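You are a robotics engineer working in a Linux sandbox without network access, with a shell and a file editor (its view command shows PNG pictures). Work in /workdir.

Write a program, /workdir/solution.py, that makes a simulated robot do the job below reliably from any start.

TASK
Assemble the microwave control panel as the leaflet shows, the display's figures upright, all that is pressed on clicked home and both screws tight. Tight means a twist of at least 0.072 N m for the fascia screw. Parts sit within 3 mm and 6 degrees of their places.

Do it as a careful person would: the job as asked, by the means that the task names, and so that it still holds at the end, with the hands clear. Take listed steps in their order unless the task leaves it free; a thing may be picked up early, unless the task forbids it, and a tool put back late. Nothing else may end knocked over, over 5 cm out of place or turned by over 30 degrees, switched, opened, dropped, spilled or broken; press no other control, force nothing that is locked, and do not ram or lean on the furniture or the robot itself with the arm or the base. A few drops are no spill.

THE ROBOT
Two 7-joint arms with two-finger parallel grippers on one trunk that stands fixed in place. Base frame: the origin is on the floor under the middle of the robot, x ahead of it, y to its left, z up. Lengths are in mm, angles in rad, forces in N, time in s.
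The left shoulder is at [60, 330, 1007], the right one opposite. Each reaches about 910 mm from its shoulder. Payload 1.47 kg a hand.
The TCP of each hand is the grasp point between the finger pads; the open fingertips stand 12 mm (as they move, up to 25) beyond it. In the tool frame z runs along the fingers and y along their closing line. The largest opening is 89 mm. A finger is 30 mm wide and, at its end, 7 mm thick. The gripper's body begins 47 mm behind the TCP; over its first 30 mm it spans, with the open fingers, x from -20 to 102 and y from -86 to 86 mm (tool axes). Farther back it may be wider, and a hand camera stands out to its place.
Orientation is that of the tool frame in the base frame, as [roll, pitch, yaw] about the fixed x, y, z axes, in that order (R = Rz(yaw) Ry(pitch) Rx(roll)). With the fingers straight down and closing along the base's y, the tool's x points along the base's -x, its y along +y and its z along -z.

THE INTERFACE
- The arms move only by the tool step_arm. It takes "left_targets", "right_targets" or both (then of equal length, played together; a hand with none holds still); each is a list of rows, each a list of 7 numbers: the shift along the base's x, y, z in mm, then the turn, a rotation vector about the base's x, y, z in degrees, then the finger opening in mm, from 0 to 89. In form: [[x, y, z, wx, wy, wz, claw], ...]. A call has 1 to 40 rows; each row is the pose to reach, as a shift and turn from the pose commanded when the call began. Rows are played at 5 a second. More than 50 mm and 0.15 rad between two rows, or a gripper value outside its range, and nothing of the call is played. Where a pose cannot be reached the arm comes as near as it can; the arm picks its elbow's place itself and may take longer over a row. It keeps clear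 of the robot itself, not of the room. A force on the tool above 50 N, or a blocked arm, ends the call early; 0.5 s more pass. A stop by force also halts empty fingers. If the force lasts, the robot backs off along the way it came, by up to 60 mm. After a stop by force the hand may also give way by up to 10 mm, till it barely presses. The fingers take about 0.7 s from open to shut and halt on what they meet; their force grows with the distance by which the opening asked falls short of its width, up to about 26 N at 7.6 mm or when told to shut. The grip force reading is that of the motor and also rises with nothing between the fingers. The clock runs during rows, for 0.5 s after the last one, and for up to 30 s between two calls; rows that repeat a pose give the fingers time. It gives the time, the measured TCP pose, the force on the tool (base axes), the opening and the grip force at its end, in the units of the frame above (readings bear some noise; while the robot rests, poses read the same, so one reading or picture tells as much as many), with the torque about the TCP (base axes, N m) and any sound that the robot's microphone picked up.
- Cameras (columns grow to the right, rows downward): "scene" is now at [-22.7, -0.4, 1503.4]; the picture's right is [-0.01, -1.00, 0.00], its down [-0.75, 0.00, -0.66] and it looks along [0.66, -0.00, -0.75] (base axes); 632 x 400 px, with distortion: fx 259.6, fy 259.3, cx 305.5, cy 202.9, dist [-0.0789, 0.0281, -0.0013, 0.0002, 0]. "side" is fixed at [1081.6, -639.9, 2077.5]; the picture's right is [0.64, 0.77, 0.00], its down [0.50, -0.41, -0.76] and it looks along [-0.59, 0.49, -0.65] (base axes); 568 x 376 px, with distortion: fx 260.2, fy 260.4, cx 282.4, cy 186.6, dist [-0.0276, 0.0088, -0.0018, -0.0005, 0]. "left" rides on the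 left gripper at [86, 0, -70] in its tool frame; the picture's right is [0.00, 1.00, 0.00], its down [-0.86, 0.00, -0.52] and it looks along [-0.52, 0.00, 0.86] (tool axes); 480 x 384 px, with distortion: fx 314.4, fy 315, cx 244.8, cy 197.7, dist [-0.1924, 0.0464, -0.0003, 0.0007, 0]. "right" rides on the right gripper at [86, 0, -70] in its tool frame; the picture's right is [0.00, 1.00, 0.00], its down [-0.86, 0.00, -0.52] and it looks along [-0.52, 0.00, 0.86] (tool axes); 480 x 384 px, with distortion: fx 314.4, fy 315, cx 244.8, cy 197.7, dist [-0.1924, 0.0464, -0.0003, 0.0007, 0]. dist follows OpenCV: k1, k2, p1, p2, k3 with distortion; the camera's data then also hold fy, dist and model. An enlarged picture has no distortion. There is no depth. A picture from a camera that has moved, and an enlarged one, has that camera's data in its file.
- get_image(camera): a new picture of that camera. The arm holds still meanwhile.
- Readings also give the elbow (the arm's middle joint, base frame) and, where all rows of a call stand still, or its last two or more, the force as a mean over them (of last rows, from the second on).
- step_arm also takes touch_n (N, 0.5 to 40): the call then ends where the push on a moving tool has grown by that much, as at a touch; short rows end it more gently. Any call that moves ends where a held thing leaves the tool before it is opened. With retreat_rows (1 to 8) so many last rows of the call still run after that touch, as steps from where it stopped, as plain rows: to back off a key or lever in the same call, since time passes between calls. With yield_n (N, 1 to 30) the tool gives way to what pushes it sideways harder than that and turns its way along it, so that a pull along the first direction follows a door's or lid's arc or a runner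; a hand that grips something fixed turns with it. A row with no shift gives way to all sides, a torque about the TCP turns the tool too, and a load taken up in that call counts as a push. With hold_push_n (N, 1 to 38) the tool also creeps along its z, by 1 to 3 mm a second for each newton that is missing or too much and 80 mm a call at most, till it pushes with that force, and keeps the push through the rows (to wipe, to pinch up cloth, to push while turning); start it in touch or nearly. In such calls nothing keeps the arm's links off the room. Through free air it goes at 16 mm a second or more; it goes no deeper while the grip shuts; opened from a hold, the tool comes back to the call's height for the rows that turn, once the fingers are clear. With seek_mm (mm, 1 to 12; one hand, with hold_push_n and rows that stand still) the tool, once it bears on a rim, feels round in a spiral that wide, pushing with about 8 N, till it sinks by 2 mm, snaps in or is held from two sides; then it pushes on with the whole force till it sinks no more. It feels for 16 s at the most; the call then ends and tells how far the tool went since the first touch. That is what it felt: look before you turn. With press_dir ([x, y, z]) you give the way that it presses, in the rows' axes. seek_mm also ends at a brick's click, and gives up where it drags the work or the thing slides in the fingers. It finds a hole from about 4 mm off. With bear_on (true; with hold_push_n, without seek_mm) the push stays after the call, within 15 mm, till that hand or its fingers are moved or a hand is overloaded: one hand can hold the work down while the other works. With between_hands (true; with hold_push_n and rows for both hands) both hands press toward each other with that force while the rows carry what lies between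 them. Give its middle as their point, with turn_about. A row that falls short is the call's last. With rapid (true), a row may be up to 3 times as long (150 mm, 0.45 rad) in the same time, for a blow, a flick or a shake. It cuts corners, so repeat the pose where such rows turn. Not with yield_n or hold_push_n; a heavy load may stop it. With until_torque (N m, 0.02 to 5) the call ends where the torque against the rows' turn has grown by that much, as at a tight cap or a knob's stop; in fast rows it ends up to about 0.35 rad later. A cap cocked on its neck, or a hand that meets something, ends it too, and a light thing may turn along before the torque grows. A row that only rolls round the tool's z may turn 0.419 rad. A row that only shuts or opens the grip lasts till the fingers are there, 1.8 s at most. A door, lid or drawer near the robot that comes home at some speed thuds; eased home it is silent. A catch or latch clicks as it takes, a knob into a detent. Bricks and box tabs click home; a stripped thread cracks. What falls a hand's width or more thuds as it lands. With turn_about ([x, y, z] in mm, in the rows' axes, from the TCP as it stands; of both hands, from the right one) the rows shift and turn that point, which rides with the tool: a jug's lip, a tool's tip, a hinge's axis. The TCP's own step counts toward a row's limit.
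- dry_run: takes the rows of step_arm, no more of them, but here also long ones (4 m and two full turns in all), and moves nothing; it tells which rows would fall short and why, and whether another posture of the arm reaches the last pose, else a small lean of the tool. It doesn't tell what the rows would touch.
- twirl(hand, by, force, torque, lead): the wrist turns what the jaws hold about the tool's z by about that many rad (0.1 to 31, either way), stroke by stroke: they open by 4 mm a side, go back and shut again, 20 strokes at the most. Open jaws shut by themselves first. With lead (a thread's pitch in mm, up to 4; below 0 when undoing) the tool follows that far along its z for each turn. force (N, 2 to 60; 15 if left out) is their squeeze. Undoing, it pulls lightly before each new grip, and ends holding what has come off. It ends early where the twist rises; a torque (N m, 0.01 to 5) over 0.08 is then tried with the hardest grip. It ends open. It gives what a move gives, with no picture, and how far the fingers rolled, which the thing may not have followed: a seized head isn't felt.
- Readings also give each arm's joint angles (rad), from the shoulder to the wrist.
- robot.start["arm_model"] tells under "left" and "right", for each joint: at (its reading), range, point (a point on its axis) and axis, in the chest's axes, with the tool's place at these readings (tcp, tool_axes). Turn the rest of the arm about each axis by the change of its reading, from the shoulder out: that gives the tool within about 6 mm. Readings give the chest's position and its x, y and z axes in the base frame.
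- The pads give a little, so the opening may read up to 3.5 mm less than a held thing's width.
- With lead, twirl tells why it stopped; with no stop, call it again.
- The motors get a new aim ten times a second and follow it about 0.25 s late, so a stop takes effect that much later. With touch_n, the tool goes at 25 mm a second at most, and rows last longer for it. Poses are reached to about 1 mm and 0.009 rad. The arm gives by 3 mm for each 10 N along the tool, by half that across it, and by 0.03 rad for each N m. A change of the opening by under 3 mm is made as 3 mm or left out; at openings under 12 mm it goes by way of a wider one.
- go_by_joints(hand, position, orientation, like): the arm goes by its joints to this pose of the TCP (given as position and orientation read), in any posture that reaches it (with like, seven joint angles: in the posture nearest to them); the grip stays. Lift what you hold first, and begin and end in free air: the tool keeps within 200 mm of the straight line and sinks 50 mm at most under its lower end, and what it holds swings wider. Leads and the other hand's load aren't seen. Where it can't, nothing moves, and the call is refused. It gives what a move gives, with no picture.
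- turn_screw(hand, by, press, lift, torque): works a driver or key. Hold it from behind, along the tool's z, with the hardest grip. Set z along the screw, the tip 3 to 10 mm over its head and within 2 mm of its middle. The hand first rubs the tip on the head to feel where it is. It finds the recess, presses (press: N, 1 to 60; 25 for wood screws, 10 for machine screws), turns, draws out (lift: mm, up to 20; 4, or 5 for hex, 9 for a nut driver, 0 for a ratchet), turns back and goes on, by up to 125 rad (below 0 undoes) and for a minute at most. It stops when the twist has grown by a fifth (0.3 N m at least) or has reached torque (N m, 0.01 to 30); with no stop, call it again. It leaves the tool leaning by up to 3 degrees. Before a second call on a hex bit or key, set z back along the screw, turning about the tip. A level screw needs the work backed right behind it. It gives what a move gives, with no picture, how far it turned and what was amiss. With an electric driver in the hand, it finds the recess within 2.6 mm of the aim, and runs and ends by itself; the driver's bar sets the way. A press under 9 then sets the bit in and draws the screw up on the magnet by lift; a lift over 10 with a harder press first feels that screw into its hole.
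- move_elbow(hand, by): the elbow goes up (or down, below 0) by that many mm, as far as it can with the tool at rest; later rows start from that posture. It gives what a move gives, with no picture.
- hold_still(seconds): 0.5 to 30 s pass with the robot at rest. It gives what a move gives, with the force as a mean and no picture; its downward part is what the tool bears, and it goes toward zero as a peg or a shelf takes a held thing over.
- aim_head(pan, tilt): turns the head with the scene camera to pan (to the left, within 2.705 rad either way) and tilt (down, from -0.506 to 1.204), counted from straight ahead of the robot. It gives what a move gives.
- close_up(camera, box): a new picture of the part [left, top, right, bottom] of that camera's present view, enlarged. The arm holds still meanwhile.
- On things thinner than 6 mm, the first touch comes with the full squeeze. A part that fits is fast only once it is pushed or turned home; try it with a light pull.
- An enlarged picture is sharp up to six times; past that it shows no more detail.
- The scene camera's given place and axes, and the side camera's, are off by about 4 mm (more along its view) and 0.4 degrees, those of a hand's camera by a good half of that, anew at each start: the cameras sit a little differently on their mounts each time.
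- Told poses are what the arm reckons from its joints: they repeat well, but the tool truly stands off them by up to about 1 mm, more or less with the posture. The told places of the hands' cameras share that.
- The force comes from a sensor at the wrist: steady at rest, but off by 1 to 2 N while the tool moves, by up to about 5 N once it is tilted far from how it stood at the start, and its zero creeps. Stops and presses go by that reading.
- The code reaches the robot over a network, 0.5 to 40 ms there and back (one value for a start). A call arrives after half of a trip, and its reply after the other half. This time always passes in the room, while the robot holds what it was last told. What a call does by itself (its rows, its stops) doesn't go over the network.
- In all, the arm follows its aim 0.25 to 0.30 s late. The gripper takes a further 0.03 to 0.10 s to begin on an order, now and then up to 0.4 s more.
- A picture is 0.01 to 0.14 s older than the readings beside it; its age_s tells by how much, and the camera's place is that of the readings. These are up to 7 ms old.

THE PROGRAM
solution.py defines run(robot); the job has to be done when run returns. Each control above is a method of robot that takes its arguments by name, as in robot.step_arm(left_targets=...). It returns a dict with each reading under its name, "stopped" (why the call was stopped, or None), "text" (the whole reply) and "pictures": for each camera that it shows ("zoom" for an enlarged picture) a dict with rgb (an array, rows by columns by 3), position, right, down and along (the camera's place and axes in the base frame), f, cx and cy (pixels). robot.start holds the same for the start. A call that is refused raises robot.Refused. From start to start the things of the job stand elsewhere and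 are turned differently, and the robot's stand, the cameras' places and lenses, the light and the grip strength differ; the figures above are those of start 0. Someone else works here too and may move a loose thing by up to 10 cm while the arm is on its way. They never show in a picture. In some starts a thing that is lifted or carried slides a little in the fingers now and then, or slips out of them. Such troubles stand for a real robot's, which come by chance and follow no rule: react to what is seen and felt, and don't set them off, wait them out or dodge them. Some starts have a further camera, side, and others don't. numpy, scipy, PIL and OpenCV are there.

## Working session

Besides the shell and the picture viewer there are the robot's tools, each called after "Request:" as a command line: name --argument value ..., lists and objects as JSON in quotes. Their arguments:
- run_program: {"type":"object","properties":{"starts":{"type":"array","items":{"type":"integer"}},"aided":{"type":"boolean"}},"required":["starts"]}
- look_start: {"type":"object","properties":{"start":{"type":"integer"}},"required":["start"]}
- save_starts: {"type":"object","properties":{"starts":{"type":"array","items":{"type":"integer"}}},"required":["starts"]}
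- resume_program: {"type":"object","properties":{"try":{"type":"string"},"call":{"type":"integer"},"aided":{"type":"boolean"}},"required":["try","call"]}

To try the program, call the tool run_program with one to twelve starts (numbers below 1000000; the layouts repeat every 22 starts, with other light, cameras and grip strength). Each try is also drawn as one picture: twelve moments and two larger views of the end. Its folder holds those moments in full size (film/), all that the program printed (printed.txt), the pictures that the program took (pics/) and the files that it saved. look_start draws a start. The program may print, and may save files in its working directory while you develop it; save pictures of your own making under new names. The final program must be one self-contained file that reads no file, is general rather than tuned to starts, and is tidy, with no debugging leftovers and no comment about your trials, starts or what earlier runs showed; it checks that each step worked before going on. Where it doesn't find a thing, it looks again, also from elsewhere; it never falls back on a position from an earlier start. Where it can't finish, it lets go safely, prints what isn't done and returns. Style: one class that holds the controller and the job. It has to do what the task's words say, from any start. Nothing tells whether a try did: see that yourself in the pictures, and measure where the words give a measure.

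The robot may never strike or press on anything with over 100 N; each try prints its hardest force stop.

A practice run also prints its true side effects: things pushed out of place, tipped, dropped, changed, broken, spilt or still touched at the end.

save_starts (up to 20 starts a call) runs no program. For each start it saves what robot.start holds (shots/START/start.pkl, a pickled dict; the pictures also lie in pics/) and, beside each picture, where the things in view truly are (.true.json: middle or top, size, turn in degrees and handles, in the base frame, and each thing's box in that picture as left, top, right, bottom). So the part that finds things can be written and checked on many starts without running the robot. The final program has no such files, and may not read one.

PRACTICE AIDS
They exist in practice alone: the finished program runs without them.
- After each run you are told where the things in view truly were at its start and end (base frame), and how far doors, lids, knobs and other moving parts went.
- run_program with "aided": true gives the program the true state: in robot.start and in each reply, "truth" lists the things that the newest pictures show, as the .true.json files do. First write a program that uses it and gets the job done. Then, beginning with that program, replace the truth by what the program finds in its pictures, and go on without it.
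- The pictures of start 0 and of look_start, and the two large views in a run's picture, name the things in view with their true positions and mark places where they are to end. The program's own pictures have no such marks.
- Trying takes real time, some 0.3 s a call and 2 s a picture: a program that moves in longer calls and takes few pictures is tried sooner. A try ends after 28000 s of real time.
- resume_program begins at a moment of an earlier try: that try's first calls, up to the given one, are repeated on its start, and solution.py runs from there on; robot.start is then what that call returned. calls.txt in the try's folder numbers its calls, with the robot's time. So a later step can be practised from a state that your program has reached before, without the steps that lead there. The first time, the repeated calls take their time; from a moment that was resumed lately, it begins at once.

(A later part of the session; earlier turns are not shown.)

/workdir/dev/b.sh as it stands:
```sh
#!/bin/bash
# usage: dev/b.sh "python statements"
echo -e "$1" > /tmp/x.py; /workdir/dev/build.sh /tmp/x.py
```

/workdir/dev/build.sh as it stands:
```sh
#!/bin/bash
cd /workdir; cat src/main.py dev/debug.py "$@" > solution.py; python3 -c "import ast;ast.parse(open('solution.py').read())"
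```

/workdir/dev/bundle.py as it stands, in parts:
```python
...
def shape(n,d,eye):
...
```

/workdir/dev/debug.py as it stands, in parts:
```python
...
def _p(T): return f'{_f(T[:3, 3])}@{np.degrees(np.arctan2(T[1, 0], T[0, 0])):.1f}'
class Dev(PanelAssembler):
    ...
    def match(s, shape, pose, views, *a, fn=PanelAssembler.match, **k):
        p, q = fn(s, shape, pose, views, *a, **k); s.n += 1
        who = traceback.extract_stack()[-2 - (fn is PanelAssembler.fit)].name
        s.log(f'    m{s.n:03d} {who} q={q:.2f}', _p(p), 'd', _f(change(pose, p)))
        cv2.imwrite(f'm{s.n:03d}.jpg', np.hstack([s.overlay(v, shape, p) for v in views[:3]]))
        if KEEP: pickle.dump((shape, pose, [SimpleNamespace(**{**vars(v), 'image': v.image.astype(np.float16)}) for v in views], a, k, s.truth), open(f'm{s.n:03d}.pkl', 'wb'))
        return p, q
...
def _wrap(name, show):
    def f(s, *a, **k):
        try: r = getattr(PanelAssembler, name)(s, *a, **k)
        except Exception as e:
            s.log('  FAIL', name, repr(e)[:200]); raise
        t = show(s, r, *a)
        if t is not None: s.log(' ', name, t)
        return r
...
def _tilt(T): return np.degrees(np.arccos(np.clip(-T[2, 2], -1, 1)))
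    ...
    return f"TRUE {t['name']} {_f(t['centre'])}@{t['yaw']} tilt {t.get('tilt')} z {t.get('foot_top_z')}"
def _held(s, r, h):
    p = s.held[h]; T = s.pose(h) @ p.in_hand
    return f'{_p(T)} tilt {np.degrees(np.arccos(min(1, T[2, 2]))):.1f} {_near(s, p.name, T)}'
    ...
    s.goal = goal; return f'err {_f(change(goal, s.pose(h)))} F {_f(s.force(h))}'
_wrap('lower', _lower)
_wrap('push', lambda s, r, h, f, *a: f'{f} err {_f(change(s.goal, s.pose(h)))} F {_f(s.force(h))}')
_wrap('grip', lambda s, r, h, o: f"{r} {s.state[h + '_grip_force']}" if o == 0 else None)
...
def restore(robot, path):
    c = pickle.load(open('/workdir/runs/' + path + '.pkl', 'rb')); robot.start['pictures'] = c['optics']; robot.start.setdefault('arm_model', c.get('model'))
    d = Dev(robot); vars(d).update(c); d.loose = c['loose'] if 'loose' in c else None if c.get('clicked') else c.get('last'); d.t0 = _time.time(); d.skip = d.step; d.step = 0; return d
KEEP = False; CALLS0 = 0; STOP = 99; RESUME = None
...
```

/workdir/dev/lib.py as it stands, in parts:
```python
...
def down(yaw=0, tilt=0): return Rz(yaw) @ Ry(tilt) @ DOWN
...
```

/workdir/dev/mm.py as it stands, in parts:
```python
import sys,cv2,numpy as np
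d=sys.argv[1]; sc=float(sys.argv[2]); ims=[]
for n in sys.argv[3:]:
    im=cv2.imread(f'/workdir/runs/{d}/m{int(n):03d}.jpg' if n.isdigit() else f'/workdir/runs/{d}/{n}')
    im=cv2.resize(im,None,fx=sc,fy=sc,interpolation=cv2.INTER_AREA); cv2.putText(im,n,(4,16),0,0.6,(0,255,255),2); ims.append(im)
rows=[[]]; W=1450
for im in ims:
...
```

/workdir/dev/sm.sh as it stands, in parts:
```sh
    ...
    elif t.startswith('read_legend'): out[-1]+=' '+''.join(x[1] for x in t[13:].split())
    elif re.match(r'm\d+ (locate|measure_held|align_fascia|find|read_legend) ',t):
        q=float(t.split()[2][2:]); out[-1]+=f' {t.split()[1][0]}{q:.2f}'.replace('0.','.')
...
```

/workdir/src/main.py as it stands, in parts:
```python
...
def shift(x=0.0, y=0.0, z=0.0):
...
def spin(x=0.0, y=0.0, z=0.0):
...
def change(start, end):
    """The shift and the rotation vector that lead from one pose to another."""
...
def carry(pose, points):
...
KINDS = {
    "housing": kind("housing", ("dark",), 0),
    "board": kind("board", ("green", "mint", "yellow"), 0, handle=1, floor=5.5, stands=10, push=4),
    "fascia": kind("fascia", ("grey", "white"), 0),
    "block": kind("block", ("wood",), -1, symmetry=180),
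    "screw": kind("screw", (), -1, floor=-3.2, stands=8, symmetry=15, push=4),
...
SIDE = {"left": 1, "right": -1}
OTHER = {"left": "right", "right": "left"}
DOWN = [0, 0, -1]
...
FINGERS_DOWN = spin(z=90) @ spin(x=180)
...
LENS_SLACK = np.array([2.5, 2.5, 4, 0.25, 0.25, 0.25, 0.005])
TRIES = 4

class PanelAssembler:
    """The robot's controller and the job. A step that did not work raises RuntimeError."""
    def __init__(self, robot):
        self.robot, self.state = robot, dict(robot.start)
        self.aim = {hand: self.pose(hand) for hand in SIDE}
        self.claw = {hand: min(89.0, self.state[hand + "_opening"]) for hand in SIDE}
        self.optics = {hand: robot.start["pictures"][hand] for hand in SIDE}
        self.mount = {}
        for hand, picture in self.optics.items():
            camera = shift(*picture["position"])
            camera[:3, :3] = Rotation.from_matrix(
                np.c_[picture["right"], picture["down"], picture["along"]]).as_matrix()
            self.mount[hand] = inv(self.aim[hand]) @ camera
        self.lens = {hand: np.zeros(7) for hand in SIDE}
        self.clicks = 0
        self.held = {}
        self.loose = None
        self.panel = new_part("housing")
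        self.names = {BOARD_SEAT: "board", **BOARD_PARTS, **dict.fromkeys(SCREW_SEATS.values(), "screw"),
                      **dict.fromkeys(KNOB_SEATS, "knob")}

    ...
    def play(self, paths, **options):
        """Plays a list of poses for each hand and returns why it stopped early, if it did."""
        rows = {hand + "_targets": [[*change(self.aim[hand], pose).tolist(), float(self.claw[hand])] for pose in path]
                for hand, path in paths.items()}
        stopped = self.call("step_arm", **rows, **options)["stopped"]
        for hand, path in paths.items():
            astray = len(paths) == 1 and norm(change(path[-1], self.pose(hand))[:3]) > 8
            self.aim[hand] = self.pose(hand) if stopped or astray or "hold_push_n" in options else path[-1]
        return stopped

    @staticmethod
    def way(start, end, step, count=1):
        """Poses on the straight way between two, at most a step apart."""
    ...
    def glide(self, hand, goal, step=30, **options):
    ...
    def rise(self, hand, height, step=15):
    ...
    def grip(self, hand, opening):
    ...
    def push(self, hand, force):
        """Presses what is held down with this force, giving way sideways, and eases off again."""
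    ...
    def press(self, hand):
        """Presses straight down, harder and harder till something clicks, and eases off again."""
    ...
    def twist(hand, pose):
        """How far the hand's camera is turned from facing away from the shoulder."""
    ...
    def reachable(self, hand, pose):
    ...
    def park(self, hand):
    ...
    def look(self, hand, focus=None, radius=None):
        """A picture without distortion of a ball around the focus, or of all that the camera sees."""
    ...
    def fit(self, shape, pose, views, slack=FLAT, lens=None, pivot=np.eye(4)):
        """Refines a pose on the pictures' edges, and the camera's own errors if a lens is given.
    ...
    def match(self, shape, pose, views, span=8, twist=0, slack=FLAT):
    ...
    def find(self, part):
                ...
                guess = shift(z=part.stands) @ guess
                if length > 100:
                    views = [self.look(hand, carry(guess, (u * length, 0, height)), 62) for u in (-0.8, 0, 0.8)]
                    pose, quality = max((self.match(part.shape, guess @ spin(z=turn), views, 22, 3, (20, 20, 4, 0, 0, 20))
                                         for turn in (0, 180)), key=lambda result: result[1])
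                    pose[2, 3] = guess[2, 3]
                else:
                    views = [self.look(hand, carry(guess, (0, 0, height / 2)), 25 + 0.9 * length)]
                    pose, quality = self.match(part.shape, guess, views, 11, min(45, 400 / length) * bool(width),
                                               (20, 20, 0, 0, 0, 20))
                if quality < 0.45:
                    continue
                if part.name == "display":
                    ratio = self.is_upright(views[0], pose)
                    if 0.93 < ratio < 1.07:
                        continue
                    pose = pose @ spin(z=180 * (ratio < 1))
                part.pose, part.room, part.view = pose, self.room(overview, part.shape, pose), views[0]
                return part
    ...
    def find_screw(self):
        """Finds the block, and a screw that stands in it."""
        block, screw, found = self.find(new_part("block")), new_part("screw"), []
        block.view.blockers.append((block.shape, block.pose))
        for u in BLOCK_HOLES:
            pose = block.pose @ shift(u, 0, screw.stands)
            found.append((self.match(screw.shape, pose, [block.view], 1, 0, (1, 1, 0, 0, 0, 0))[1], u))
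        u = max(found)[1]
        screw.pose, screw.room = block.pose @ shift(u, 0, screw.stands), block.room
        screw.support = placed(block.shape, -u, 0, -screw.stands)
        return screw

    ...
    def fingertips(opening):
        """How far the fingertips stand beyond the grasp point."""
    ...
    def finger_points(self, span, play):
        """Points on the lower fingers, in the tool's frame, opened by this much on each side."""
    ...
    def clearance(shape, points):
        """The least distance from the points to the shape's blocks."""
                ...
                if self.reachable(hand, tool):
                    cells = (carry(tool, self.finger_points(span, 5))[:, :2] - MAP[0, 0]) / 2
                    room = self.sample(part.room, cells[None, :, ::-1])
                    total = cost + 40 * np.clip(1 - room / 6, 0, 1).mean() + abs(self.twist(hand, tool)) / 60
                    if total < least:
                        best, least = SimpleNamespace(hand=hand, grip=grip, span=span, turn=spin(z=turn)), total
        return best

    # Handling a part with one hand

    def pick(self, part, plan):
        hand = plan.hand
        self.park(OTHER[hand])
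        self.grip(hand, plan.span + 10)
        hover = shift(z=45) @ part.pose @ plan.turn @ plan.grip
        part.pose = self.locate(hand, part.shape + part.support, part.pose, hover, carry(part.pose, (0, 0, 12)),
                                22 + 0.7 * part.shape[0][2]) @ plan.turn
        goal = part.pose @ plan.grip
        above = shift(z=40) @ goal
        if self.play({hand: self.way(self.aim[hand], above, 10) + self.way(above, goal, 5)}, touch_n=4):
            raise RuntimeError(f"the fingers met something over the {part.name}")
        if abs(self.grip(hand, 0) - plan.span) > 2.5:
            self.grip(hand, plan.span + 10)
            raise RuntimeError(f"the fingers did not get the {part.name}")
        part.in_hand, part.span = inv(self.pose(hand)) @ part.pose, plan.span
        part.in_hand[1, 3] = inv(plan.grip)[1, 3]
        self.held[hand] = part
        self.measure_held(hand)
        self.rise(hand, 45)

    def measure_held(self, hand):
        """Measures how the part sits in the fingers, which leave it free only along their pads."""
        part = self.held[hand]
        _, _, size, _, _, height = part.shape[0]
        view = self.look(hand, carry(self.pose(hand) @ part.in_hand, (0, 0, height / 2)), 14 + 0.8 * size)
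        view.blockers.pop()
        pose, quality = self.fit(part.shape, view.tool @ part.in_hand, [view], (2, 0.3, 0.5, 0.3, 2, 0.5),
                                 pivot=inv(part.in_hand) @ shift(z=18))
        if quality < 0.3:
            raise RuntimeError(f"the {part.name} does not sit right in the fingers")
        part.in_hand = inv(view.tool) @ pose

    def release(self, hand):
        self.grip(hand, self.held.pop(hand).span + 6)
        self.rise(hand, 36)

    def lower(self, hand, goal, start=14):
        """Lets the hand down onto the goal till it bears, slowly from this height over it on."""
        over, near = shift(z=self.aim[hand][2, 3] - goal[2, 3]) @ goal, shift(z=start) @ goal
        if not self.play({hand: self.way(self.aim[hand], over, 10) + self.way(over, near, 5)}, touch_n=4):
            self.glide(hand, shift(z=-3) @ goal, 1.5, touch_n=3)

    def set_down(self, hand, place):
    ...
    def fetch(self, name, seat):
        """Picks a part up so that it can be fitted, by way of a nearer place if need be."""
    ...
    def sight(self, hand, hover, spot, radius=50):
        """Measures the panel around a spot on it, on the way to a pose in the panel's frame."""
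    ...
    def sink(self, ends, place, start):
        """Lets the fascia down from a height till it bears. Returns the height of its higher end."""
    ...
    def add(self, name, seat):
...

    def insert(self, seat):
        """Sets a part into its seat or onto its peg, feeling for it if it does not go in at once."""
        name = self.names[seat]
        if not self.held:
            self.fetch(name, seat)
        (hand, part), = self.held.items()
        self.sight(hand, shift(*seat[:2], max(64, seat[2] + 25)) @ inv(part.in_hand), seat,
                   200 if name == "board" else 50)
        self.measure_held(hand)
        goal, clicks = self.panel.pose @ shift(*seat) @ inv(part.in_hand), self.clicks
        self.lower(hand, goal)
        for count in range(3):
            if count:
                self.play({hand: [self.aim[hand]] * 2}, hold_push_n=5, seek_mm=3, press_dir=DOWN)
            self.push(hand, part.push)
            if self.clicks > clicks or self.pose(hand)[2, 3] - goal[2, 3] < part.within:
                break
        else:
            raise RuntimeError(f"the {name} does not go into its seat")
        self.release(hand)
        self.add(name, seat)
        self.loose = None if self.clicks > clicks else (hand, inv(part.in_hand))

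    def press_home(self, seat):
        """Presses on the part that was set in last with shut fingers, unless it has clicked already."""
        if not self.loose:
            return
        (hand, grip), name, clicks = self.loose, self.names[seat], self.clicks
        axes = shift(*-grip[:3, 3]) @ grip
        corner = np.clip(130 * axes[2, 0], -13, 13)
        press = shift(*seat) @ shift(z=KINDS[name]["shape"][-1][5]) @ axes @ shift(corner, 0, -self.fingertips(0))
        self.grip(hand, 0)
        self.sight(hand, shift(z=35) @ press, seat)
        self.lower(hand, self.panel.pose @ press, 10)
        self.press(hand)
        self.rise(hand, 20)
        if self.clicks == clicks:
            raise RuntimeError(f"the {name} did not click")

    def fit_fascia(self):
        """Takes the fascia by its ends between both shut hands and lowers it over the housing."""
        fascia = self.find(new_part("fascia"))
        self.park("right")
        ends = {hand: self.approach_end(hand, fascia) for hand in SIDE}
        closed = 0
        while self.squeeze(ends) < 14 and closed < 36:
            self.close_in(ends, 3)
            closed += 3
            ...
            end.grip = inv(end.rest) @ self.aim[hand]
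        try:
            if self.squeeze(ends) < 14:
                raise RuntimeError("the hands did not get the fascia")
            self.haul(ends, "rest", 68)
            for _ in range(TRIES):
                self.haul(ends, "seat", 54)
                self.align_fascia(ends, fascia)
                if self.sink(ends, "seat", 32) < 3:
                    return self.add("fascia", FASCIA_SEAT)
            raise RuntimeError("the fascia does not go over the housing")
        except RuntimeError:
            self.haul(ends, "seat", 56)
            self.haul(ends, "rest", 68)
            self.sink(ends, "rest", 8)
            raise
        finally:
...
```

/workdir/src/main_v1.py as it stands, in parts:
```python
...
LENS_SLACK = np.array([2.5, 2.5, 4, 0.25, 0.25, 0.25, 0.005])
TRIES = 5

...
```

```bash
cd /workdir && dev/sm.sh runs/052_start{23,28,29,30,31,32} | grep -vE "^resumed|find housing|read butt" | cut -c1-200
```

```text
== runs/052_start23  672 1057.1 CHECKPOINT real 1457
  33 lay board: l8 l.66 G28.1 m.65 l.71 m.66 t7.9 p0.2
  58 display: f.98 ink1.19 l0 l.99 m.96 l.82 m.96 t7.0 SNAP p1.1
  84 buzzer: f.93 l0 l.98 m.94 l.67 m.94 t2.3 p0.1 |top l.65 t-0.1 h14 SNAP p-1.4
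 121 relay: f.96 l0 l.98 m.95 l.78 m.95 t1.7 p1.3 |top l.75 t1.2 h14 h20 SNAP p0.1
 159 relay: f.93 l0 l.98 m.95 l.79 m.95 t0.8 p0.8 |top l.75 t0.6 h14 h20 SNAP p-0.8
 197 fit fascia: l.86 l.80 l.71 l.70 a.98 a.58 a.88 a.50 sink 0.6
 250 left screw: f.87 r24 l.84 m.66 l.65 m.90 t5.2 p5.1 SEEK p-1.2
 279 right screw: f.87 r8 l.96 m.72 l.76 m.92 t-1.0 p-1.2
 304 tighten left screw: l.79 t0.1 .085!@-79 .085!@-79 .1275@-82 .1275@-85 .1275@-87
 384 tighten right screw: l.72 t-0.2 .085!@-108 .085!@-108 .1275!@-109 .1275!@-111 .1275@-114
 468 button 1: f.74 r0 l.90 m.92 l.61 m.92 t4.9 SNAP p-1.4
 492 button 2: f.92 l0 l.91 m.91 l.72 m.92 t5.2 SNAP p-1.3
 519 button 3: f.92 r0 l.87 m.91 l.87 m.90 t4.6 SNAP p-1.1
 545 button 4: f.72 r0 l.98 m.92 l.88 m.85 t5.4 SNAP p-0.9
 571 button 5: f.80 r0 l.93 m.91 l.82 m.87 t4.1 SNAP p-1.0
 597 knob 1: f.87 l0 l.93 m.93 l.71 m.88 t1.4 p1.4 |top l.76 t0.2 h14 SNAP p-1.2
 635 knob 2: f.90 l4 l.93 m.91 l.79 m.95 t-0.3 p-0.2 |top l.74 t-0.9 h14 SNAP p-2.2
== runs/052_start28  674 1034.5 CHECKPOINT real 1408
  33 lay board: l12 l.64 G25.6 m.71 l.72 m.72 t7.3 p0.3
  58 display: f.97 ink1.23 l0 l.98 m.96 l.67 m.96 t7.9 SNAP p1.5
  84 buzzer: f.95 l0 l.95 m.91 l.68 m.94 t3.0 SNAP p-0.9
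 110 relay: f.68 l0 l.96 m.95 l.77 m.95 t1.6 p1.5 |top l.76 t1.2 h14 h20 SNAP p0.1
 148 relay: f.96 l0 l.98 m.95 l.77 m.95 t0.4 p0.0 |top l.70 t0.9 h14 h20 SNAP p-0.5
 186 fit fascia: l.83 l.73 l.79 l.73 a.94 a.56 a.93 a.56 sink 0.2
 240 left screw: f.92 r20 l.80 m.62 l.86 m.84 t6.1 p6.0 SEEK p0.2
 269 right screw: f.95 r0 l.84 m.66 l.80 m.90 t-0.4 p-0.5
 294 tighten left screw: l.74 t0.1 .085!@-104 .085!@-105 .1275@-108 .1275@-110 .1275@-112
 374 tighten right screw: l.68 t0.5 .085!@-103 .085!@-103 .1275@-108 .1275@-111 .1275@-113
 458 button 1: f.75 r0 l.85 m.93 l.61 m.84 t3.2 SNAP p-1.9
 482 button 2: f.80 r0 l.97 m.93 l.91 m.87 t-0.4 SNAP p-1.3
 508 button 3: f.85 r0 l.92 m.93 l.89 m.88 t4.8 p1.1 |top l.76 t1.5 h14 SNAP p0.3
 545 button 4: f.67 r0 l.79 m.93 l.77 m.82 t1.0 SNAP p-0.4
 571 button 5: f.73 r0 l.85 m.93 l.82 m.81 t-0.1 SNAP p-1.3
 597 knob 1: f.81 l0 l.88 m.88 l.75 m.88 t1.2 p1.0 |top l.59 t0.2 h14 h20 SNAP p-1.0
 636 knob 2: f.86 l0 l.89 m.94 l.64 m.89 t0.3 p0.3 |top l.75 t-1.1 h14 h20 SNAP p-2.3
== runs/052_start29  678 1082.1 CHECKPOINT real 1477
  33 lay board: l4 l.66 G28.0 m.65 l.63 m.71 t8.5 p5.9 p-1.4
  60 display: f.67 ink1.47 l0 l.98 m.96 l.74 m.96 t7.5 SNAP p1.9
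  86 buzzer: f.95 l8 l.97 m.93 l.67 m.93 t1.9 p-0.1 |top l.64 t0.1 h14 h20 SNAP p-1.0
 124 relay: f.97 l0 l.98 m.94 l.79 m.94 t1.7 p1.6 |top l.78 t0.7 h14 h20 SNAP p-0.4
 162 relay: f.95 l0 l.98 m.94 l.76 m.95 t0.3 p0.1 |top l.74 t0.7 h14 h20 SNAP p-0.3
 200 fit fascia: l.84 l.94 l.72 l.78 a.96 a.70 a.91 a.48 sink 1.2
 254 left screw: f.74 r4 l.89 m.79 TILT3 l.83 m.86 TILT3 t6.2 p6.1 SEEK p-0.6
 283 right screw: f.71 r4 l.97 m.81 l.77 m.92 t5.7 p5.6 SEEK p-0.9
 310 tighten left screw: l.85 t-0.1 .085!@-80 .085!@-80 .1275@-80 .1275@-71 .1275@-73
 390 tighten right screw: l.79 t-0.3 .085!@-80 .085!@-80 .1275@-100 .1275@-103 .1275!@-104
 474 button 1: f.67 r0 l.96 m.93 l.77 m.85 t3.5 SNAP p-1.0
 498 button 2: f.88 r0 l.97 m.93 l.90 m.90 t4.5 SNAP p-1.8
 524 button 3: f.85 r0 l.96 m.90 l.88 m.89 t0.1 SNAP p-1.2
 550 button 4: f.63 r0 l.98 m.91 l.85 m.87 t0.2 SNAP p-0.9
 576 button 5: f.78 r0 l.96 m.93 l.83 m.89 t4.1 SNAP p-1.5
 602 knob 1: f.84 l0 l.89 m.90 l.72 m.91 t1.4 p1.4 |top l.76 t-0.3 h14 h20 SNAP p-1.4
 641 knob 2: f.81 l4 l.91 m.85 l.66 m.93 t-0.1 p-0.2 |top l.65 t-0.4 h14 SNAP p-1.5
== runs/052_start30  660 1026.2 CHECKPOINT real 1406
  33 lay board: l8 l.64 G28.2 m.67 l.74 m.66 t0.4 p0.3
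  58 display: f.79 ink1.25 l0 l.98 m.95 l.75 m.98 t7.8 SNAP p1.4
  84 buzzer: f.94 l4 l.97 m.94 l.69 m.94 t3.3 SNAP p-1.1
 110 relay: f.95 l0 l.98 m.95 l.80 m.94 t1.2 p1.3 |top l.79 t1.5 h14 h20 SNAP p0.2
 148 relay: f.97 l0 l.98 m.95 l.81 m.95 t-0.0 p-0.2 |top l.77 t1.2 h14 h20 SNAP p-0.4
 186 fit fascia: l.80 l.94 l.77 l.75 a.95 a.39 a.76 a.59 sink 0.4
 239 left screw: f.69 r20 l.95 m.74 l.88 m.91 t-1.2 p-1.3
 266 right screw: f.72 r0 l.92 m.74 l.68 m.92 t-0.6 p-0.7
 291 tighten left screw: l.77 t0.8 .085!@-42 .085!@-42 .1275@-42 .1275@-56 .1275@-59
 371 tighten right screw: l.67 t0.3 .085!@-65 .085!@-65 .1275@-68 .1275@-70 .1275@-72
 455 button 1: f.67 r0 l.97 m.93 l.63 m.93 t0.8 SNAP p-0.3
 479 button 2: f.92 r0 l.90 m.93 l.71 m.92 t4.5 SNAP p-1.7
 505 button 3: f.96 r0 l.97 m.92 l.78 m.92 t0.5 SNAP p-0.8
 531 button 4: f.66 r0 l.97 m.93 l.80 m.89 t4.7 SNAP p-1.6
 557 button 5: f.96 r0 l.94 m.93 l.83 m.92 t4.2 SNAP p-1.9
 583 knob 1: f.88 l0 l.89 m.91 l.69 m.90 t1.5 p1.3 |top l.75 t1.0 h14 h20 SNAP p-0.4
 622 knob 2: f.88 l12 l.87 m.88 l.77 m.97 t-0.0 p-0.1 |top l.82 t-0.4 h14 h20 SNAP p-1.4
== runs/052_start31  673 1042.5 CHECKPOINT real 1387
  33 lay board: l4 l.65 G27.5 m.63 l.65 m.63 TILT3 t8.1 p0.4
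  58 display: f.84 ink1.24 l0 l.92 m.96 l.76 m.96 t7.5 SNAP p1.1
  84 buzzer: f.95 l0 l.97 m.94 l.70 m.94 t-0.0 p-0.1 |top l.68 t-0.0 h14 h20 SNAP p-1.2
 122 relay: f.97 l0 l.98 m.95 l.80 m.95 t1.5 p1.5 |top l.76 t1.1 h14 h20 SNAP p-0.1
 160 relay: f.90 l0 l.97 m.95 l.77 m.95 t0.1 p0.0 |top l.70 t0.9 h14 h20 SNAP p-0.3
 198 fit fascia: l.80 l.95 l.79 l.80 a.93 a.58 a.91 a.71 sink 0.7
 251 left screw: f.97 r12 l.92 m.73 l.87 m.87 t-1.0 p-1.2
 278 right screw: f.93 r0 l.96 m.83 l.79 m.91 t-0.8 p-1.0
 303 tighten left screw: l.76 t0.1 .085!@-82 .085!@-82 .1275@-85 .1275@-87 .1275@-89
 383 tighten right screw: l.71 t-0.4 .085!@-111 .085!@-111 .1275@-114 .1275@-116 .1275!@-116
 467 button 1: f.89 r4 l.94 m.89 l.58 m.88 t4.3 SNAP p-1.6
 491 button 2: f.91 l0 l.90 m.92 l.73 m.88 t5.3 SNAP p-0.9
 518 button 3: f.96 r0 l.94 m.93 l.74 m.91 t4.6 SNAP p-1.5
 544 button 4: f.92 r0 l.96 m.93 l.75 m.88 t0.2 SNAP p-1.3
 570 button 5: f.96 r0 l.85 m.93 l.73 m.88 t-0.1 SNAP p-1.0
 596 knob 1: f.85 l0 l.92 m.92 l.81 m.89 t2.5 p2.3 |top l.68 t0.4 h14 h20 SNAP p-0.7
 635 knob 2: f.83 l12 l.90 m.87 l.58 m.96 t0.7 p0.7 |top l.61 t-1.0 h14 h20 SNAP p-2.1
== runs/052_start32  679 1056.0 CHECKPOINT real 1522
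  33 lay board: l8 l.63 G27.6 m.68 l.49 m.62 t0.2 p0.1
  58 display: f.97 ink1.19 l0 l.73 m.96 l.71 m.96 t10.5 SNAP p4.1
  84 buzzer: f.95 l4 l.94 m.94 l.67 m.94 t2.6 p0.2 |top l.66 t-2.2 h14 SNAP p-3.4
 121 relay: f.79 l0 l.98 m.95 l.76 m.95 t2.0 p1.9 |top l.74 t-0.5 h14 h20 SNAP p-1.9
 159 relay: f.93 l0 l.97 m.95 l.73 m.95 t2.2 p2.1 |top l.70 t-0.8 h14 h20 SNAP p-1.9
 197 fit fascia: l.80 l.89 l.67 l.53 a.84 a.61 a.92 a.56 sink 0.3
 250 left screw: f.99 r8 l.89 m.71 l.86 m.92 t5.1 p5.0 SEEK p-0.8
 279 right screw: f.99 r0 l.92 m.73 l.84 m.90 t4.6 p4.5 SEEK p-1.2
 306 tighten left screw: l.77 t-1.9 .085!@-85 .085!@-85 .1275@-85 .1275@-94 .1275@-96
 386 tighten right screw: l.75 t-0.3 .085!@-106 .085!@-107 .1275@-111 .1275@-114 .1275@-116
 470 button 1: f.73 r0 l.98 m.90 l.75 m.84 t4.8 p4.1 SNAP SEEK p-2.1
 497 button 2: f.92 l0 l.93 m.93 l.68 m.72 t5.6 SNAP p2.7
 524 button 3: f.92 r0 l.78 m.68 l.74 m.69 t2.5 SNAP p1.1
 550 button 4: f.69 r0 l.88 m.93 l.73 m.89 t4.5 SNAP p-1.5
 576 button 5: f.95 r0 l.94 m.93 l.69 m.88 t5.5 SNAP p-1.1
 602 knob 1: f.90 l4 l.89 m.80 l.81 m.94 t6.7 p1.3 |top l.65 t-0.0 h14 h20 SNAP p-1.1
 641 knob 2: f.88 l16 l.90 m.89 l.71 m.96 t-0.9 p-1.1 |top l.60 t-2.3 h14 h20 SNAP p-3.7
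```

```bash
cd /workdir && sed -n '/STEP 3 /,/STEP 4/p;/set button 2/,/click button 3/p;/set knob 1/,/click knob 1/p' runs/052_start32/log.txt | grep -E "STEP|locate|measure_held|lower|push" | cut -c1-200; grep calibrate runs/052_start32/log.txt | cut -c1-160
```

```text
  58   78.6 STEP 3 set a display on
  68   89.6     m012 locate q=0.73 [643.6 341.0 741.6]@-80.5 d [0.2 0.2 1.6 0.0 0.0 -0.2]
  71   93.2     m013 measure_held q=0.96 [643.7 340.7 741.9]@-80.4 d [0.3 -0.3 0.3 0.2 0.1 0.1]
  71   93.2   measure_held [643.7 340.7 741.9]@-80.4 tilt 0.2 TRUE display module [643.0 341.0 752.0]@-80.0 tilt 0 z [740.0, 763.0]
  77  100.5     m014 locate q=0.71 [623.0 22.6 741.8]@-81.5 d [-0.1 -0.7 -0.2 0.0 0.0 -0.1]
  78  100.5     m015 measure_held q=0.96 [612.7 91.7 806.1]@-81.5 d [0.0 -0.0 0.1 -0.0 0.0 -0.1]
  78  100.5   measure_held [612.7 91.7 806.1]@-81.5 tilt 0.2 TRUE display module [613.0 92.0 816.0]@-81.0 tilt 0 z [804.0, 827.0]
  80  104.6   lower err [0.3 0.2 10.5 0.0 -0.2 0.3] F [0.3 0.0 0.6]
  82  109.7   push 16 err [0.1 -0.1 4.1 0.5 0.2 -0.0] F [2.4 -1.1 1.9]
  84  112.0 STEP 4 click a display home
 497  808.5 STEP 19 set button 2 on
 508  822.9     m067 locate q=0.93 [533.2 -180.6 742.2]@-90.0 d [0.1 -0.8 2.2 0.0 0.0 0.0]
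 511  826.5     m068 measure_held q=0.93 [533.5 -180.6 742.0]@-60.0 d [0.3 -0.0 -0.3 -0.9 -0.9 -0.0]
 511  826.5   measure_held [533.5 -180.6 742.0]@-60.0 tilt 1.2 TRUE yellow panel button [533.0 -181.0 746.0]@-81.0 tilt 0 z [740.0, 752.0]
 517  832.7     m069 locate q=0.68 [624.8 24.7 741.3]@-81.5 d [0.1 0.6 0.4 0.0 0.0 -0.1]
 518  832.7     m070 measure_held q=0.72 [614.9 8.1 808.9]@-81.3 d [0.5 -1.0 -0.2 1.0 0.4 0.0]
 518  832.7   measure_held [614.9 8.1 808.9]@-81.3 tilt 1.2 TRUE yellow panel button [615.0 9.0 811.0]@-100.0 tilt 2 z [805.0, 817.0]
 520  836.8   lower err [-0.1 -0.9 5.6 -0.4 -0.2 -0.3] F [1.2 -1.7 -0.4]
 522  841.9   push 8 err [0.1 -1.3 2.7 0.0 0.0 -0.2] F [1.6 1.4 1.0]
 524  844.2 STEP 20 click button 2 home
 524  844.2 STEP 21 set button 3 on
 534  855.6     m072 locate q=0.78 [569.3 -202.9 742.3]@-90.0 d [1.0 0.0 2.3 0.0 0.0 0.0]
 537  859.2     m073 measure_held q=0.68 [569.9 -202.8 742.2]@-150.0 d [0.6 0.1 -0.1 0.0 -0.1 0.0]
 537  859.2   measure_held [569.9 -202.8 742.2]@-150.0 tilt 0.1 TRUE white panel button [569.0 -203.0 746.0]@-79.0 tilt 0 z [740.0, 752.0]
 543  865.4     m074 locate q=0.74 [624.0 25.6 741.8]@-81.1 d [-0.7 0.9 0.5 0.0 0.0 0.3]
 544  865.4     m075 measure_held q=0.69 [618.0 -15.7 809.4]@-81.5 d [-0.0 -0.1 -0.0 -0.3 0.0 0.0]
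 544  865.4   measure_held [618.0 -15.7 809.4]@-81.5 tilt 0.3 TRUE white panel button [618.0 -17.0 813.0]@-31.0 tilt 0 z [807.0, 819.0]
 546  870.3   lower err [-0.0 0.0 2.5 0.0 -0.2 -0.0] F [0.1 -0.5 1.0]
 548  875.4   push 8 err [-0.0 0.0 1.1 -0.1 0.0 -0.0] F [0.3 0.4 1.0]
 550  877.7 STEP 22 click button 3 home
 602  945.5 STEP 27 set knob 1 on
 613  958.6     m087 locate q=0.89 [773.4 306.4 742.1]@-90.0 d [-0.4 -0.6 2.1 0.0 0.0 -0.0]
 616  962.2     m088 measure_held q=0.80 [773.4 306.6 742.1]@-45.0 d [0.1 0.2 0.0 -0.0 -0.5 0.0]
 616  962.2   measure_held [773.4 306.6 742.1]@-45.0 tilt 0.5 TRUE panel knob [774.0 306.0 749.0]@-127.0 tilt 0 z [740.0, 757.0]
 622  968.8     m089 locate q=0.81 [624.8 23.1 742.2]@-81.6 d [1.3 -1.3 1.8 0.0 0.0 -0.5]
 623  968.8     m090 measure_held q=0.94 [604.8 148.3 809.6]@-81.2 d [0.4 -0.2 0.4 -0.3 -0.5 -0.0]
 623  968.8   measure_held [604.8 148.3 809.6]@-81.2 tilt 0.8 TRUE panel knob [604.0 149.0 816.0]@-163.0 tilt 0 z [807.0, 825.0]
 625  972.6   lower err [0.3 0.2 6.7 -0.2 -0.1 -0.1] F [0.5 0.7 0.1]
 627  977.7   push 8 err [-1.3 0.0 1.3 0.0 0.0 -0.0] F [1.2 0.4 1.0]
 629  980.0 STEP 28 click knob 1 home
  20   29.3     m003 calibrate q=0.90 [623.4 23.0 739.9]@-81.2 d [-0.5 -0.1 -0.1 0.0 0.0 0.3]
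  20   29.3   calibrate right [-0.64 -0.61  0.   -0.09  0.   -0.05 -0.09] [623.4 23.0 739.9]@-81.2
  33   46.1     m004 calibrate q=0.90 [623.0 22.9 740.6]@-81.5 d [-1.0 -2.2 0.7 0.0 0.0 -0.3]
  33   46.1   calibrate left [ 2.1  -0.35  2.19 -0.25 -0.1  -0.05  0.33] [623.0 22.9 740.6]@-81.5
```

```bash
cd /workdir && python3 dev/mm.py runs/052_start32 0.5 12 13 15 68 70 73 75 88 && python3 -c "
import cv2; print(cv2.imread('/tmp/m.png').shape)"
```

```text
[ WARN:0@0.012] global loadsave.cpp:275 findDecoder imread_('/workdir/runs/runs/052_start32/m012.jpg'): can't open/read file: check file path/integrity
Traceback (most recent call last):
  File "/workdir/dev/mm.py", line 5, in <module>
    im=cv2.resize(im,None,fx=sc,fy=sc,interpolation=cv2.INTER_AREA); cv2.putText(im,n,(4,16),0,0.6,(0,255,255),2); ims.append(im)
cv2.error: OpenCV(4.12.0) /io/opencv/modules/imgproc/src/resize.cpp:4208: error: (-215:Assertion failed) !ssize.empty() in function 'resize'
```

View /tmp/m.png

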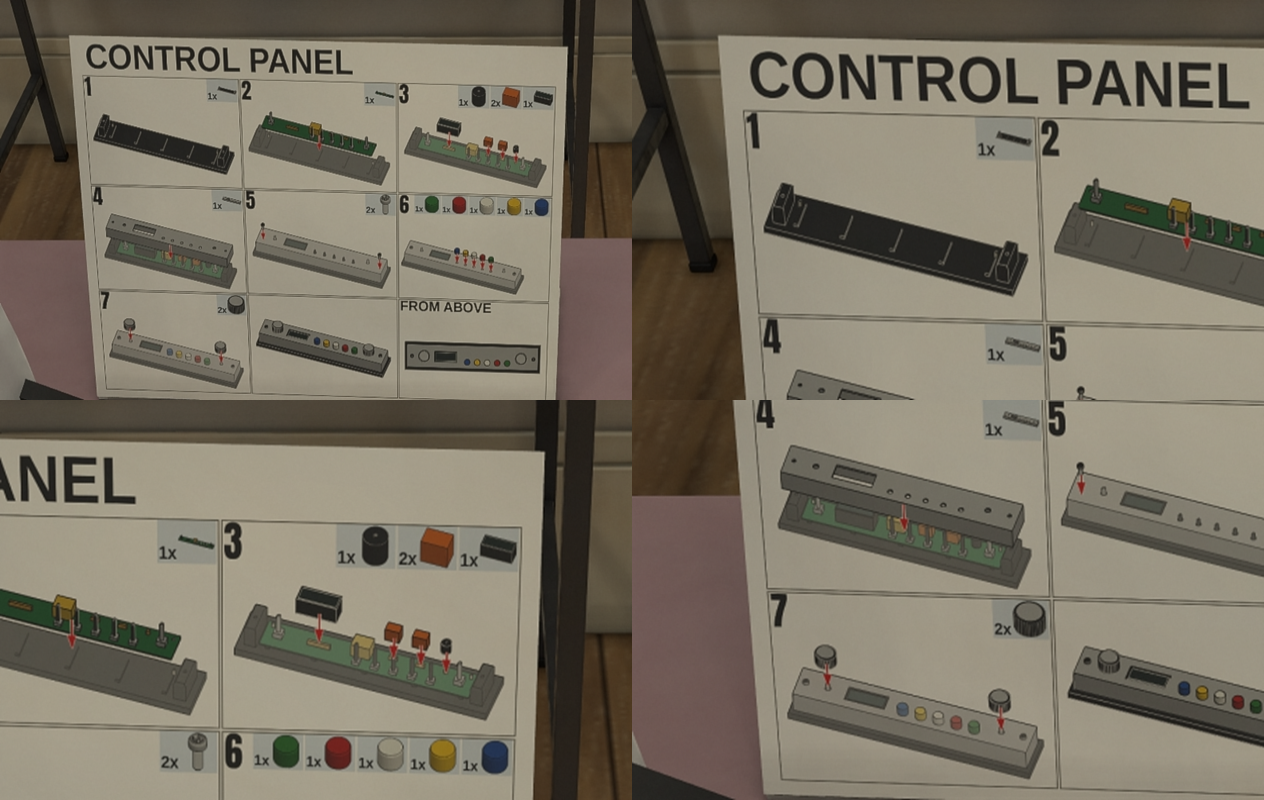

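```bash
cd /workdir && python3 dev/mm.py 052_start32 0.7 13 15 68 70 73 75 88 ../052_start22/m023.jpg 2>&1 | tail -1; cat dev/mm.py
```

```text
import sys,cv2,numpy as np
d=sys.argv[1]; sc=float(sys.argv[2]); ims=[]
for n in sys.argv[3:]:
    im=cv2.imread(f'/workdir/runs/{d}/m{int(n):03d}.jpg' if n.isdigit() else f'/workdir/runs/{d}/{n}')
    im=cv2.resize(im,None,fx=sc,fy=sc,interpolation=cv2.INTER_AREA); cv2.putText(im,n,(4,16),0,0.6,(0,255,255),2); ims.append(im)
rows=[[]]; W=1450
for im in ims:
    if sum(i.shape[1] for i in rows[-1])+im.shape[1]>W and rows[-1]: rows.append([])
    rows[-1].append(im)
W=max(sum(i.shape[1] for i in r) for r in rows); M=np.zeros((sum(max(i.shape[0] for i in r) for r in rows),W,3),np.uint8); y=0
for r in rows:
    x=0
    for i in r: M[y:y+i.shape[0],x:x+i.shape[1]]=i; x+=i.shape[1]
    y+=max(i.shape[0] for i in r)
cv2.imwrite('/tmp/m.png',M)
```

View /tmp/m.png

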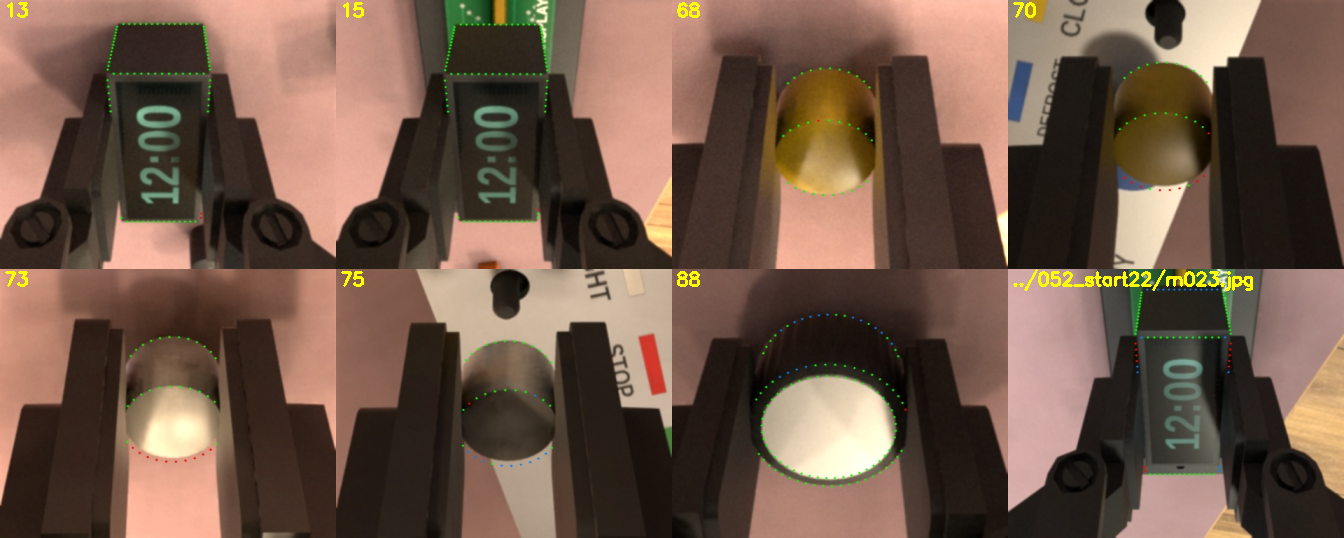

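```bash
cd /workdir && python3 - <<'EOF'
p='src/main.py'; s=open(p).read()
def rep(a,b,n=1):
    global s
    assert s.count(a)>=1, a
    s=s.replace(a,b,n)
rep('''                    pose, quality = self.match(part.shape, guess, views, 11, min(45, 400 / length) * bool(width),
                                               (20, 20, 0, 0, 0, 20))
''','''                    twist = 90 if length < 2 * width else 14 * bool(width)
                    pose, quality = self.match(part.shape, guess, views, 11, twist, (20, 20, 0, 0, 0, 20))
''')
rep('''        u = max(found)[1]
''','''        quality, u = max(found)
        if quality < 0.25:
            raise RuntimeError("no screw stands in the block")
''')
rep('''            self.aim[hand] = self.pose(hand) if stopped or astray or "hold_push_n" in options else path[-1]
''','''            self.aim[hand] = self.pose(hand) if stopped or astray or "hold_push_n" in options else path[-1]
        if self.held and "left the tool" in str(stopped):
            raise RuntimeError("the part slipped out of the fingers")
''')
i=s.index("    def measure_held(self"); j=s.index("    def release(self")
s=s[:i]+'''    def measure_held(self, hand, carried):
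        """Measures how the part sits in the fingers: shutting shifts it along their pads, and while
        it is carried it may slide down."""
        part = self.held[hand]
        _, _, size, _, _, height = part.shape[0]
        view = self.look(hand, carry(self.pose(hand) @ part.in_hand, (0, 0, height / 2)), 14 + 0.8 * size)
        view.blockers.pop()
        pads = inv(part.in_hand) @ shift(z=18)
        pivot = shift(*pads[:3, 3]) @ spin(z=np.degrees(np.arctan2(-pads[0, 1], pads[1, 1])))
        slack = (0.3, 0.3, 3, 0.3, 2, 0.5) if carried else (2, 0.3, 0.5, 0.3, 2, 0.5)
        fits = [self.fit(part.shape, view.tool @ part.in_hand @ shift(z=-slide), [view], slack, pivot=pivot)
                for slide in ((0, 3, 6) if carried else (0,))]
        pose, quality = max(fits, key=lambda result: result[1])
        if quality < 0.3:
            raise RuntimeError(f"the {part.name} does not sit right in the fingers")
        part.in_hand = inv(view.tool) @ pose

'''+s[j:]
rep('''        self.measure_held(hand)
        self.rise(hand, 45)''','''        self.measure_held(hand, carried=False)
        self.rise(hand, 45)''')
rep('''        """Lets the hand down onto the goal till it bears, slowly from this height over it on."""
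        over, near = shift(z=self.aim[hand][2, 3] - goal[2, 3]) @ goal, shift(z=start) @ goal
        if not self.play({hand: self.way(self.aim[hand], over, 10) + self.way(over, near, 5)}, touch_n=4):
            self.glide(hand, shift(z=-3) @ goal, 1.5, touch_n=3)
''','''        """Lets the hand down onto the goal till it bears, which it must not do above the start height."""
        over, near = shift(z=self.aim[hand][2, 3] - goal[2, 3]) @ goal, shift(z=start) @ goal
        if self.play({hand: self.way(self.aim[hand], over, 10) + self.way(over, near, 5)}, touch_n=4):
            raise RuntimeError(f"the {hand} hand met something on its way down")
        return self.glide(hand, shift(z=-5) @ goal, 1.5, touch_n=3)
''')
i=s.index("    def insert(self"); j=s.index("    def fit_fascia(self")
s=s[:i]+'''    def insert(self, seat):
        """Sets a part into its seat or onto its peg, feeling for it if it does not go in at once."""
        name = self.names[seat]
        if not self.held:
            self.fetch(name, seat)
        (hand, part), = self.held.items()
        radius = 200 if name == "board" else 50
        self.sight(hand, shift(*seat[:2], max(64, seat[2] + 25)) @ inv(part.in_hand), seat, radius)
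        self.measure_held(hand, carried=True)
        goal, clicks = self.panel.pose @ shift(*seat) @ inv(part.in_hand), self.clicks
        self.lower(hand, goal)
        view = self.look(hand, carry(self.panel.pose, seat), 2 * radius)
        if self.fit(self.panel.shape, self.panel.pose, [view], (2, 2, 1, 0, 0, 1))[1] < 0.25:
            raise RuntimeError("the panel is no longer under the hand")
        for count in range(3):
            if count:
                self.play({hand: [self.aim[hand]] * 2}, hold_push_n=5, seek_mm=3, press_dir=DOWN)
            self.push(hand, part.push)
            self.clicked = self.clicks > clicks
            if self.clicked or -6 < self.pose(hand)[2, 3] - goal[2, 3] < part.within:
                break
        else:
            raise RuntimeError(f"the {name} does not go into its seat")
        self.release(hand)
        self.add(name, seat)

    def press_home(self, seat):
        """Presses on the part that was set in last with shut fingers, unless it has clicked already."""
        if self.clicked:
            return
        name, clicks = self.names[seat], self.clicks
        hand, pose = self.plan_press(KINDS[name]["shape"], seat)
        self.park(OTHER[hand])
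        self.grip(hand, 0)
        self.sight(hand, shift(z=35) @ pose, seat)
        if not self.lower(hand, self.panel.pose @ pose, 7):
            raise RuntimeError(f"the {name} is not on its seat")
        self.press(hand)
        self.rise(hand, 20)
        if self.clicks == clicks:
            raise RuntimeError(f"the {name} did not click")

'''+s[j:]
rep('''    # Handling a part with one hand
''','''    def plan_press(self, shape, seat):
        """The best hand, and its pose in the panel's frame, for pressing on the part that was added last."""
        top, others, ways = shift(*seat) @ shift(z=shape[-1][5]), self.panel.shape[:-len(shape)], []
        for hand, turn, tilt in product(SIDE, range(0, 360, 30), range(0, 46, 5)):
            pose = top @ spin(z=turn) @ spin(x=tilt) @ FINGERS_DOWN @ shift(13 * bool(tilt), 0, -self.fingertips(0))
            tool = self.panel.pose @ pose
            if self.reachable(hand, tool):
                gap = self.clearance(others, carry(pose, self.finger_points(0, 0)))
                detour = norm(change(self.aim[hand], tool)[:3]) / 1000 + abs(self.twist(hand, tool)) / 60
                ways.append((0.15 * tilt + max(0, 6 - gap) ** 2 + detour, hand, pose))
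        if not ways:
            raise RuntimeError("no hand reaches the part")
        return min(ways, key=lambda way: way[0])[1:]

    # Handling a part with one hand
''')
rep("        self.loose = None\n","        self.clicked = False\n")
rep('''if self.sink(ends, "seat", 32) < 3:''','''if abs(self.sink(ends, "seat", 32)) < 3:''')
rep("TRIES = 4","TRIES = 5")
open(p,'w').write(s)
p='dev/debug.py'; s=open(p).read()
rep(" d.loose = c['loose'] if 'loose' in c else None if c.get('clicked') else c.get('last');"," d.clicked = not c['loose'] if 'loose' in c else c['clicked'];")
rep("def _held(s, r, h):","def _held(s, r, h, *a):")
rep("        who = traceback.extract_stack()[-2 - (fn is PanelAssembler.fit)].name","        who = [f.name for f in traceback.extract_stack() if f.name[0] != '<' and f.name not in ('fit', 'match')][-1]")
rep("_wrap('lower', _lower)","_wrap('lower', _lower)\n_wrap('plan_press', lambda s, r, *a: f'{r[0]} tilt {_tilt(r[1]):.0f} {_p(r[1])}')")
open(p,'w').write(s)
p='dev/sm.sh'; s=open(p).read()
rep("(locate|measure_held|align_fascia|find|read_legend)","(locate|measure_held|align_fascia|find|find_screw|read_legend|insert)")
open(p,'w').write(s)
EOF
dev/b.sh "STOP=10; RESUME='052_start22/cp85'"
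```

```text
(no output)
```

Request:
resume_program --try "052_start22" --call 85 --aided true

```text
start 22: the program ran to its end; ended at 349 s after 184 calls; force stops 0; side effects: none; picture: runs/053_start22/film.png
truly, at the start (base frame, mm): panel housing middle [608.0, 13.0, 759.0], turned -72.0 degrees; panel circuit board middle [741.0, 29.0, 768.0], turned -89.0 degrees; panel fascia middle [818.0, 6.0, 755.0], turned -93.0 degrees; display module middle [625.0, 312.0, 751.0], turned -60.0 degrees; plug-in relay middle [672.0, 218.0, 748.0], turned -90.0 degrees; plug-in relay middle [593.0, 395.0, 748.0], turned -120.0 degrees; buzzer middle [641.0, 413.0, 747.0], turned -75.0 degrees; blue panel button middle [744.0, -180.0, 746.0], turned -92.0 degrees; yellow panel button middle [567.0, -229.0, 746.0], turned -113.0 degrees; white panel button middle [641.0, -315.0, 746.0], turned -109.0 degrees; red panel button middle [698.0, -195.0, 746.0], turned -86.0 degrees; green panel button middle [557.0, -271.0, 746.0], turned -89.0 degrees; panel knob middle [688.0, 324.0, 748.0], turned -73.0 degrees; panel knob middle [762.0, 415.0, 748.0], turned -73.0 degrees; fascia screw middle [720.0, -250.0, 757.0], turned -116.0 degrees; fascia screw middle [705.0, -282.0, 757.0], turned -116.0 degrees
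truly, at the end (base frame, mm): panel housing middle [608.0, 13.0, 759.0], turned -72.0 degrees; panel circuit board middle [607.0, 13.0, 774.0], turned -72.0 degrees; panel fascia middle [819.0, 6.0, 755.0], turned -93.0 degrees; display module middle [585.0, 80.0, 770.0], turned -71.0 degrees; plug-in relay middle [672.0, 218.0, 748.0], turned -90.0 degrees; plug-in relay middle [592.0, 395.0, 748.0], turned -120.0 degrees; buzzer middle [651.0, -81.0, 765.0], turned -57.0 degrees; blue panel button middle [744.0, -180.0, 746.0], turned -92.0 degrees; yellow panel button middle [567.0, -229.0, 746.0], turned -113.0 degrees; red panel button middle [698.0, -195.0, 746.0], turned -86.0 degrees; green panel button middle [557.0, -271.0, 746.0], turned -89.0 degrees; panel knob middle [688.0, 324.0, 748.0], turned -73.0 degrees; panel knob middle [762.0, 415.0, 748.0], turned -73.0 degrees; fascia screw block middle [712.0, -266.0, 748.0], turned -116.0 degrees
Try 1 to set a relay on failed: the relay does not sit right in the fingers.
Try 2 to set a relay on failed: the relay does not sit right in the fingers.
Try 3 to set a relay on failed: the relay does not sit right in the fingers.
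Try 4 to set a relay on failed: the relay does not sit right in the fingers.
Try 5 to set a relay on failed: the relay does not sit right in the fingers.
Not done: set a relay on, click a relay home, set a relay on, click a relay home, fit the fascia, set the left screw in, set the right screw in, tighten the left screw, tighten the right screw, read the buttons' colours, set button 1 on, click button 1 home, set button 2 on, click button 2 home, set button 3 on, click button 3 home, set button 4 on, click button 4 home, set button 5 on, click button 5 home, set knob 1 on, click knob 1 home, set knob 2 on, click knob 2 home.
```

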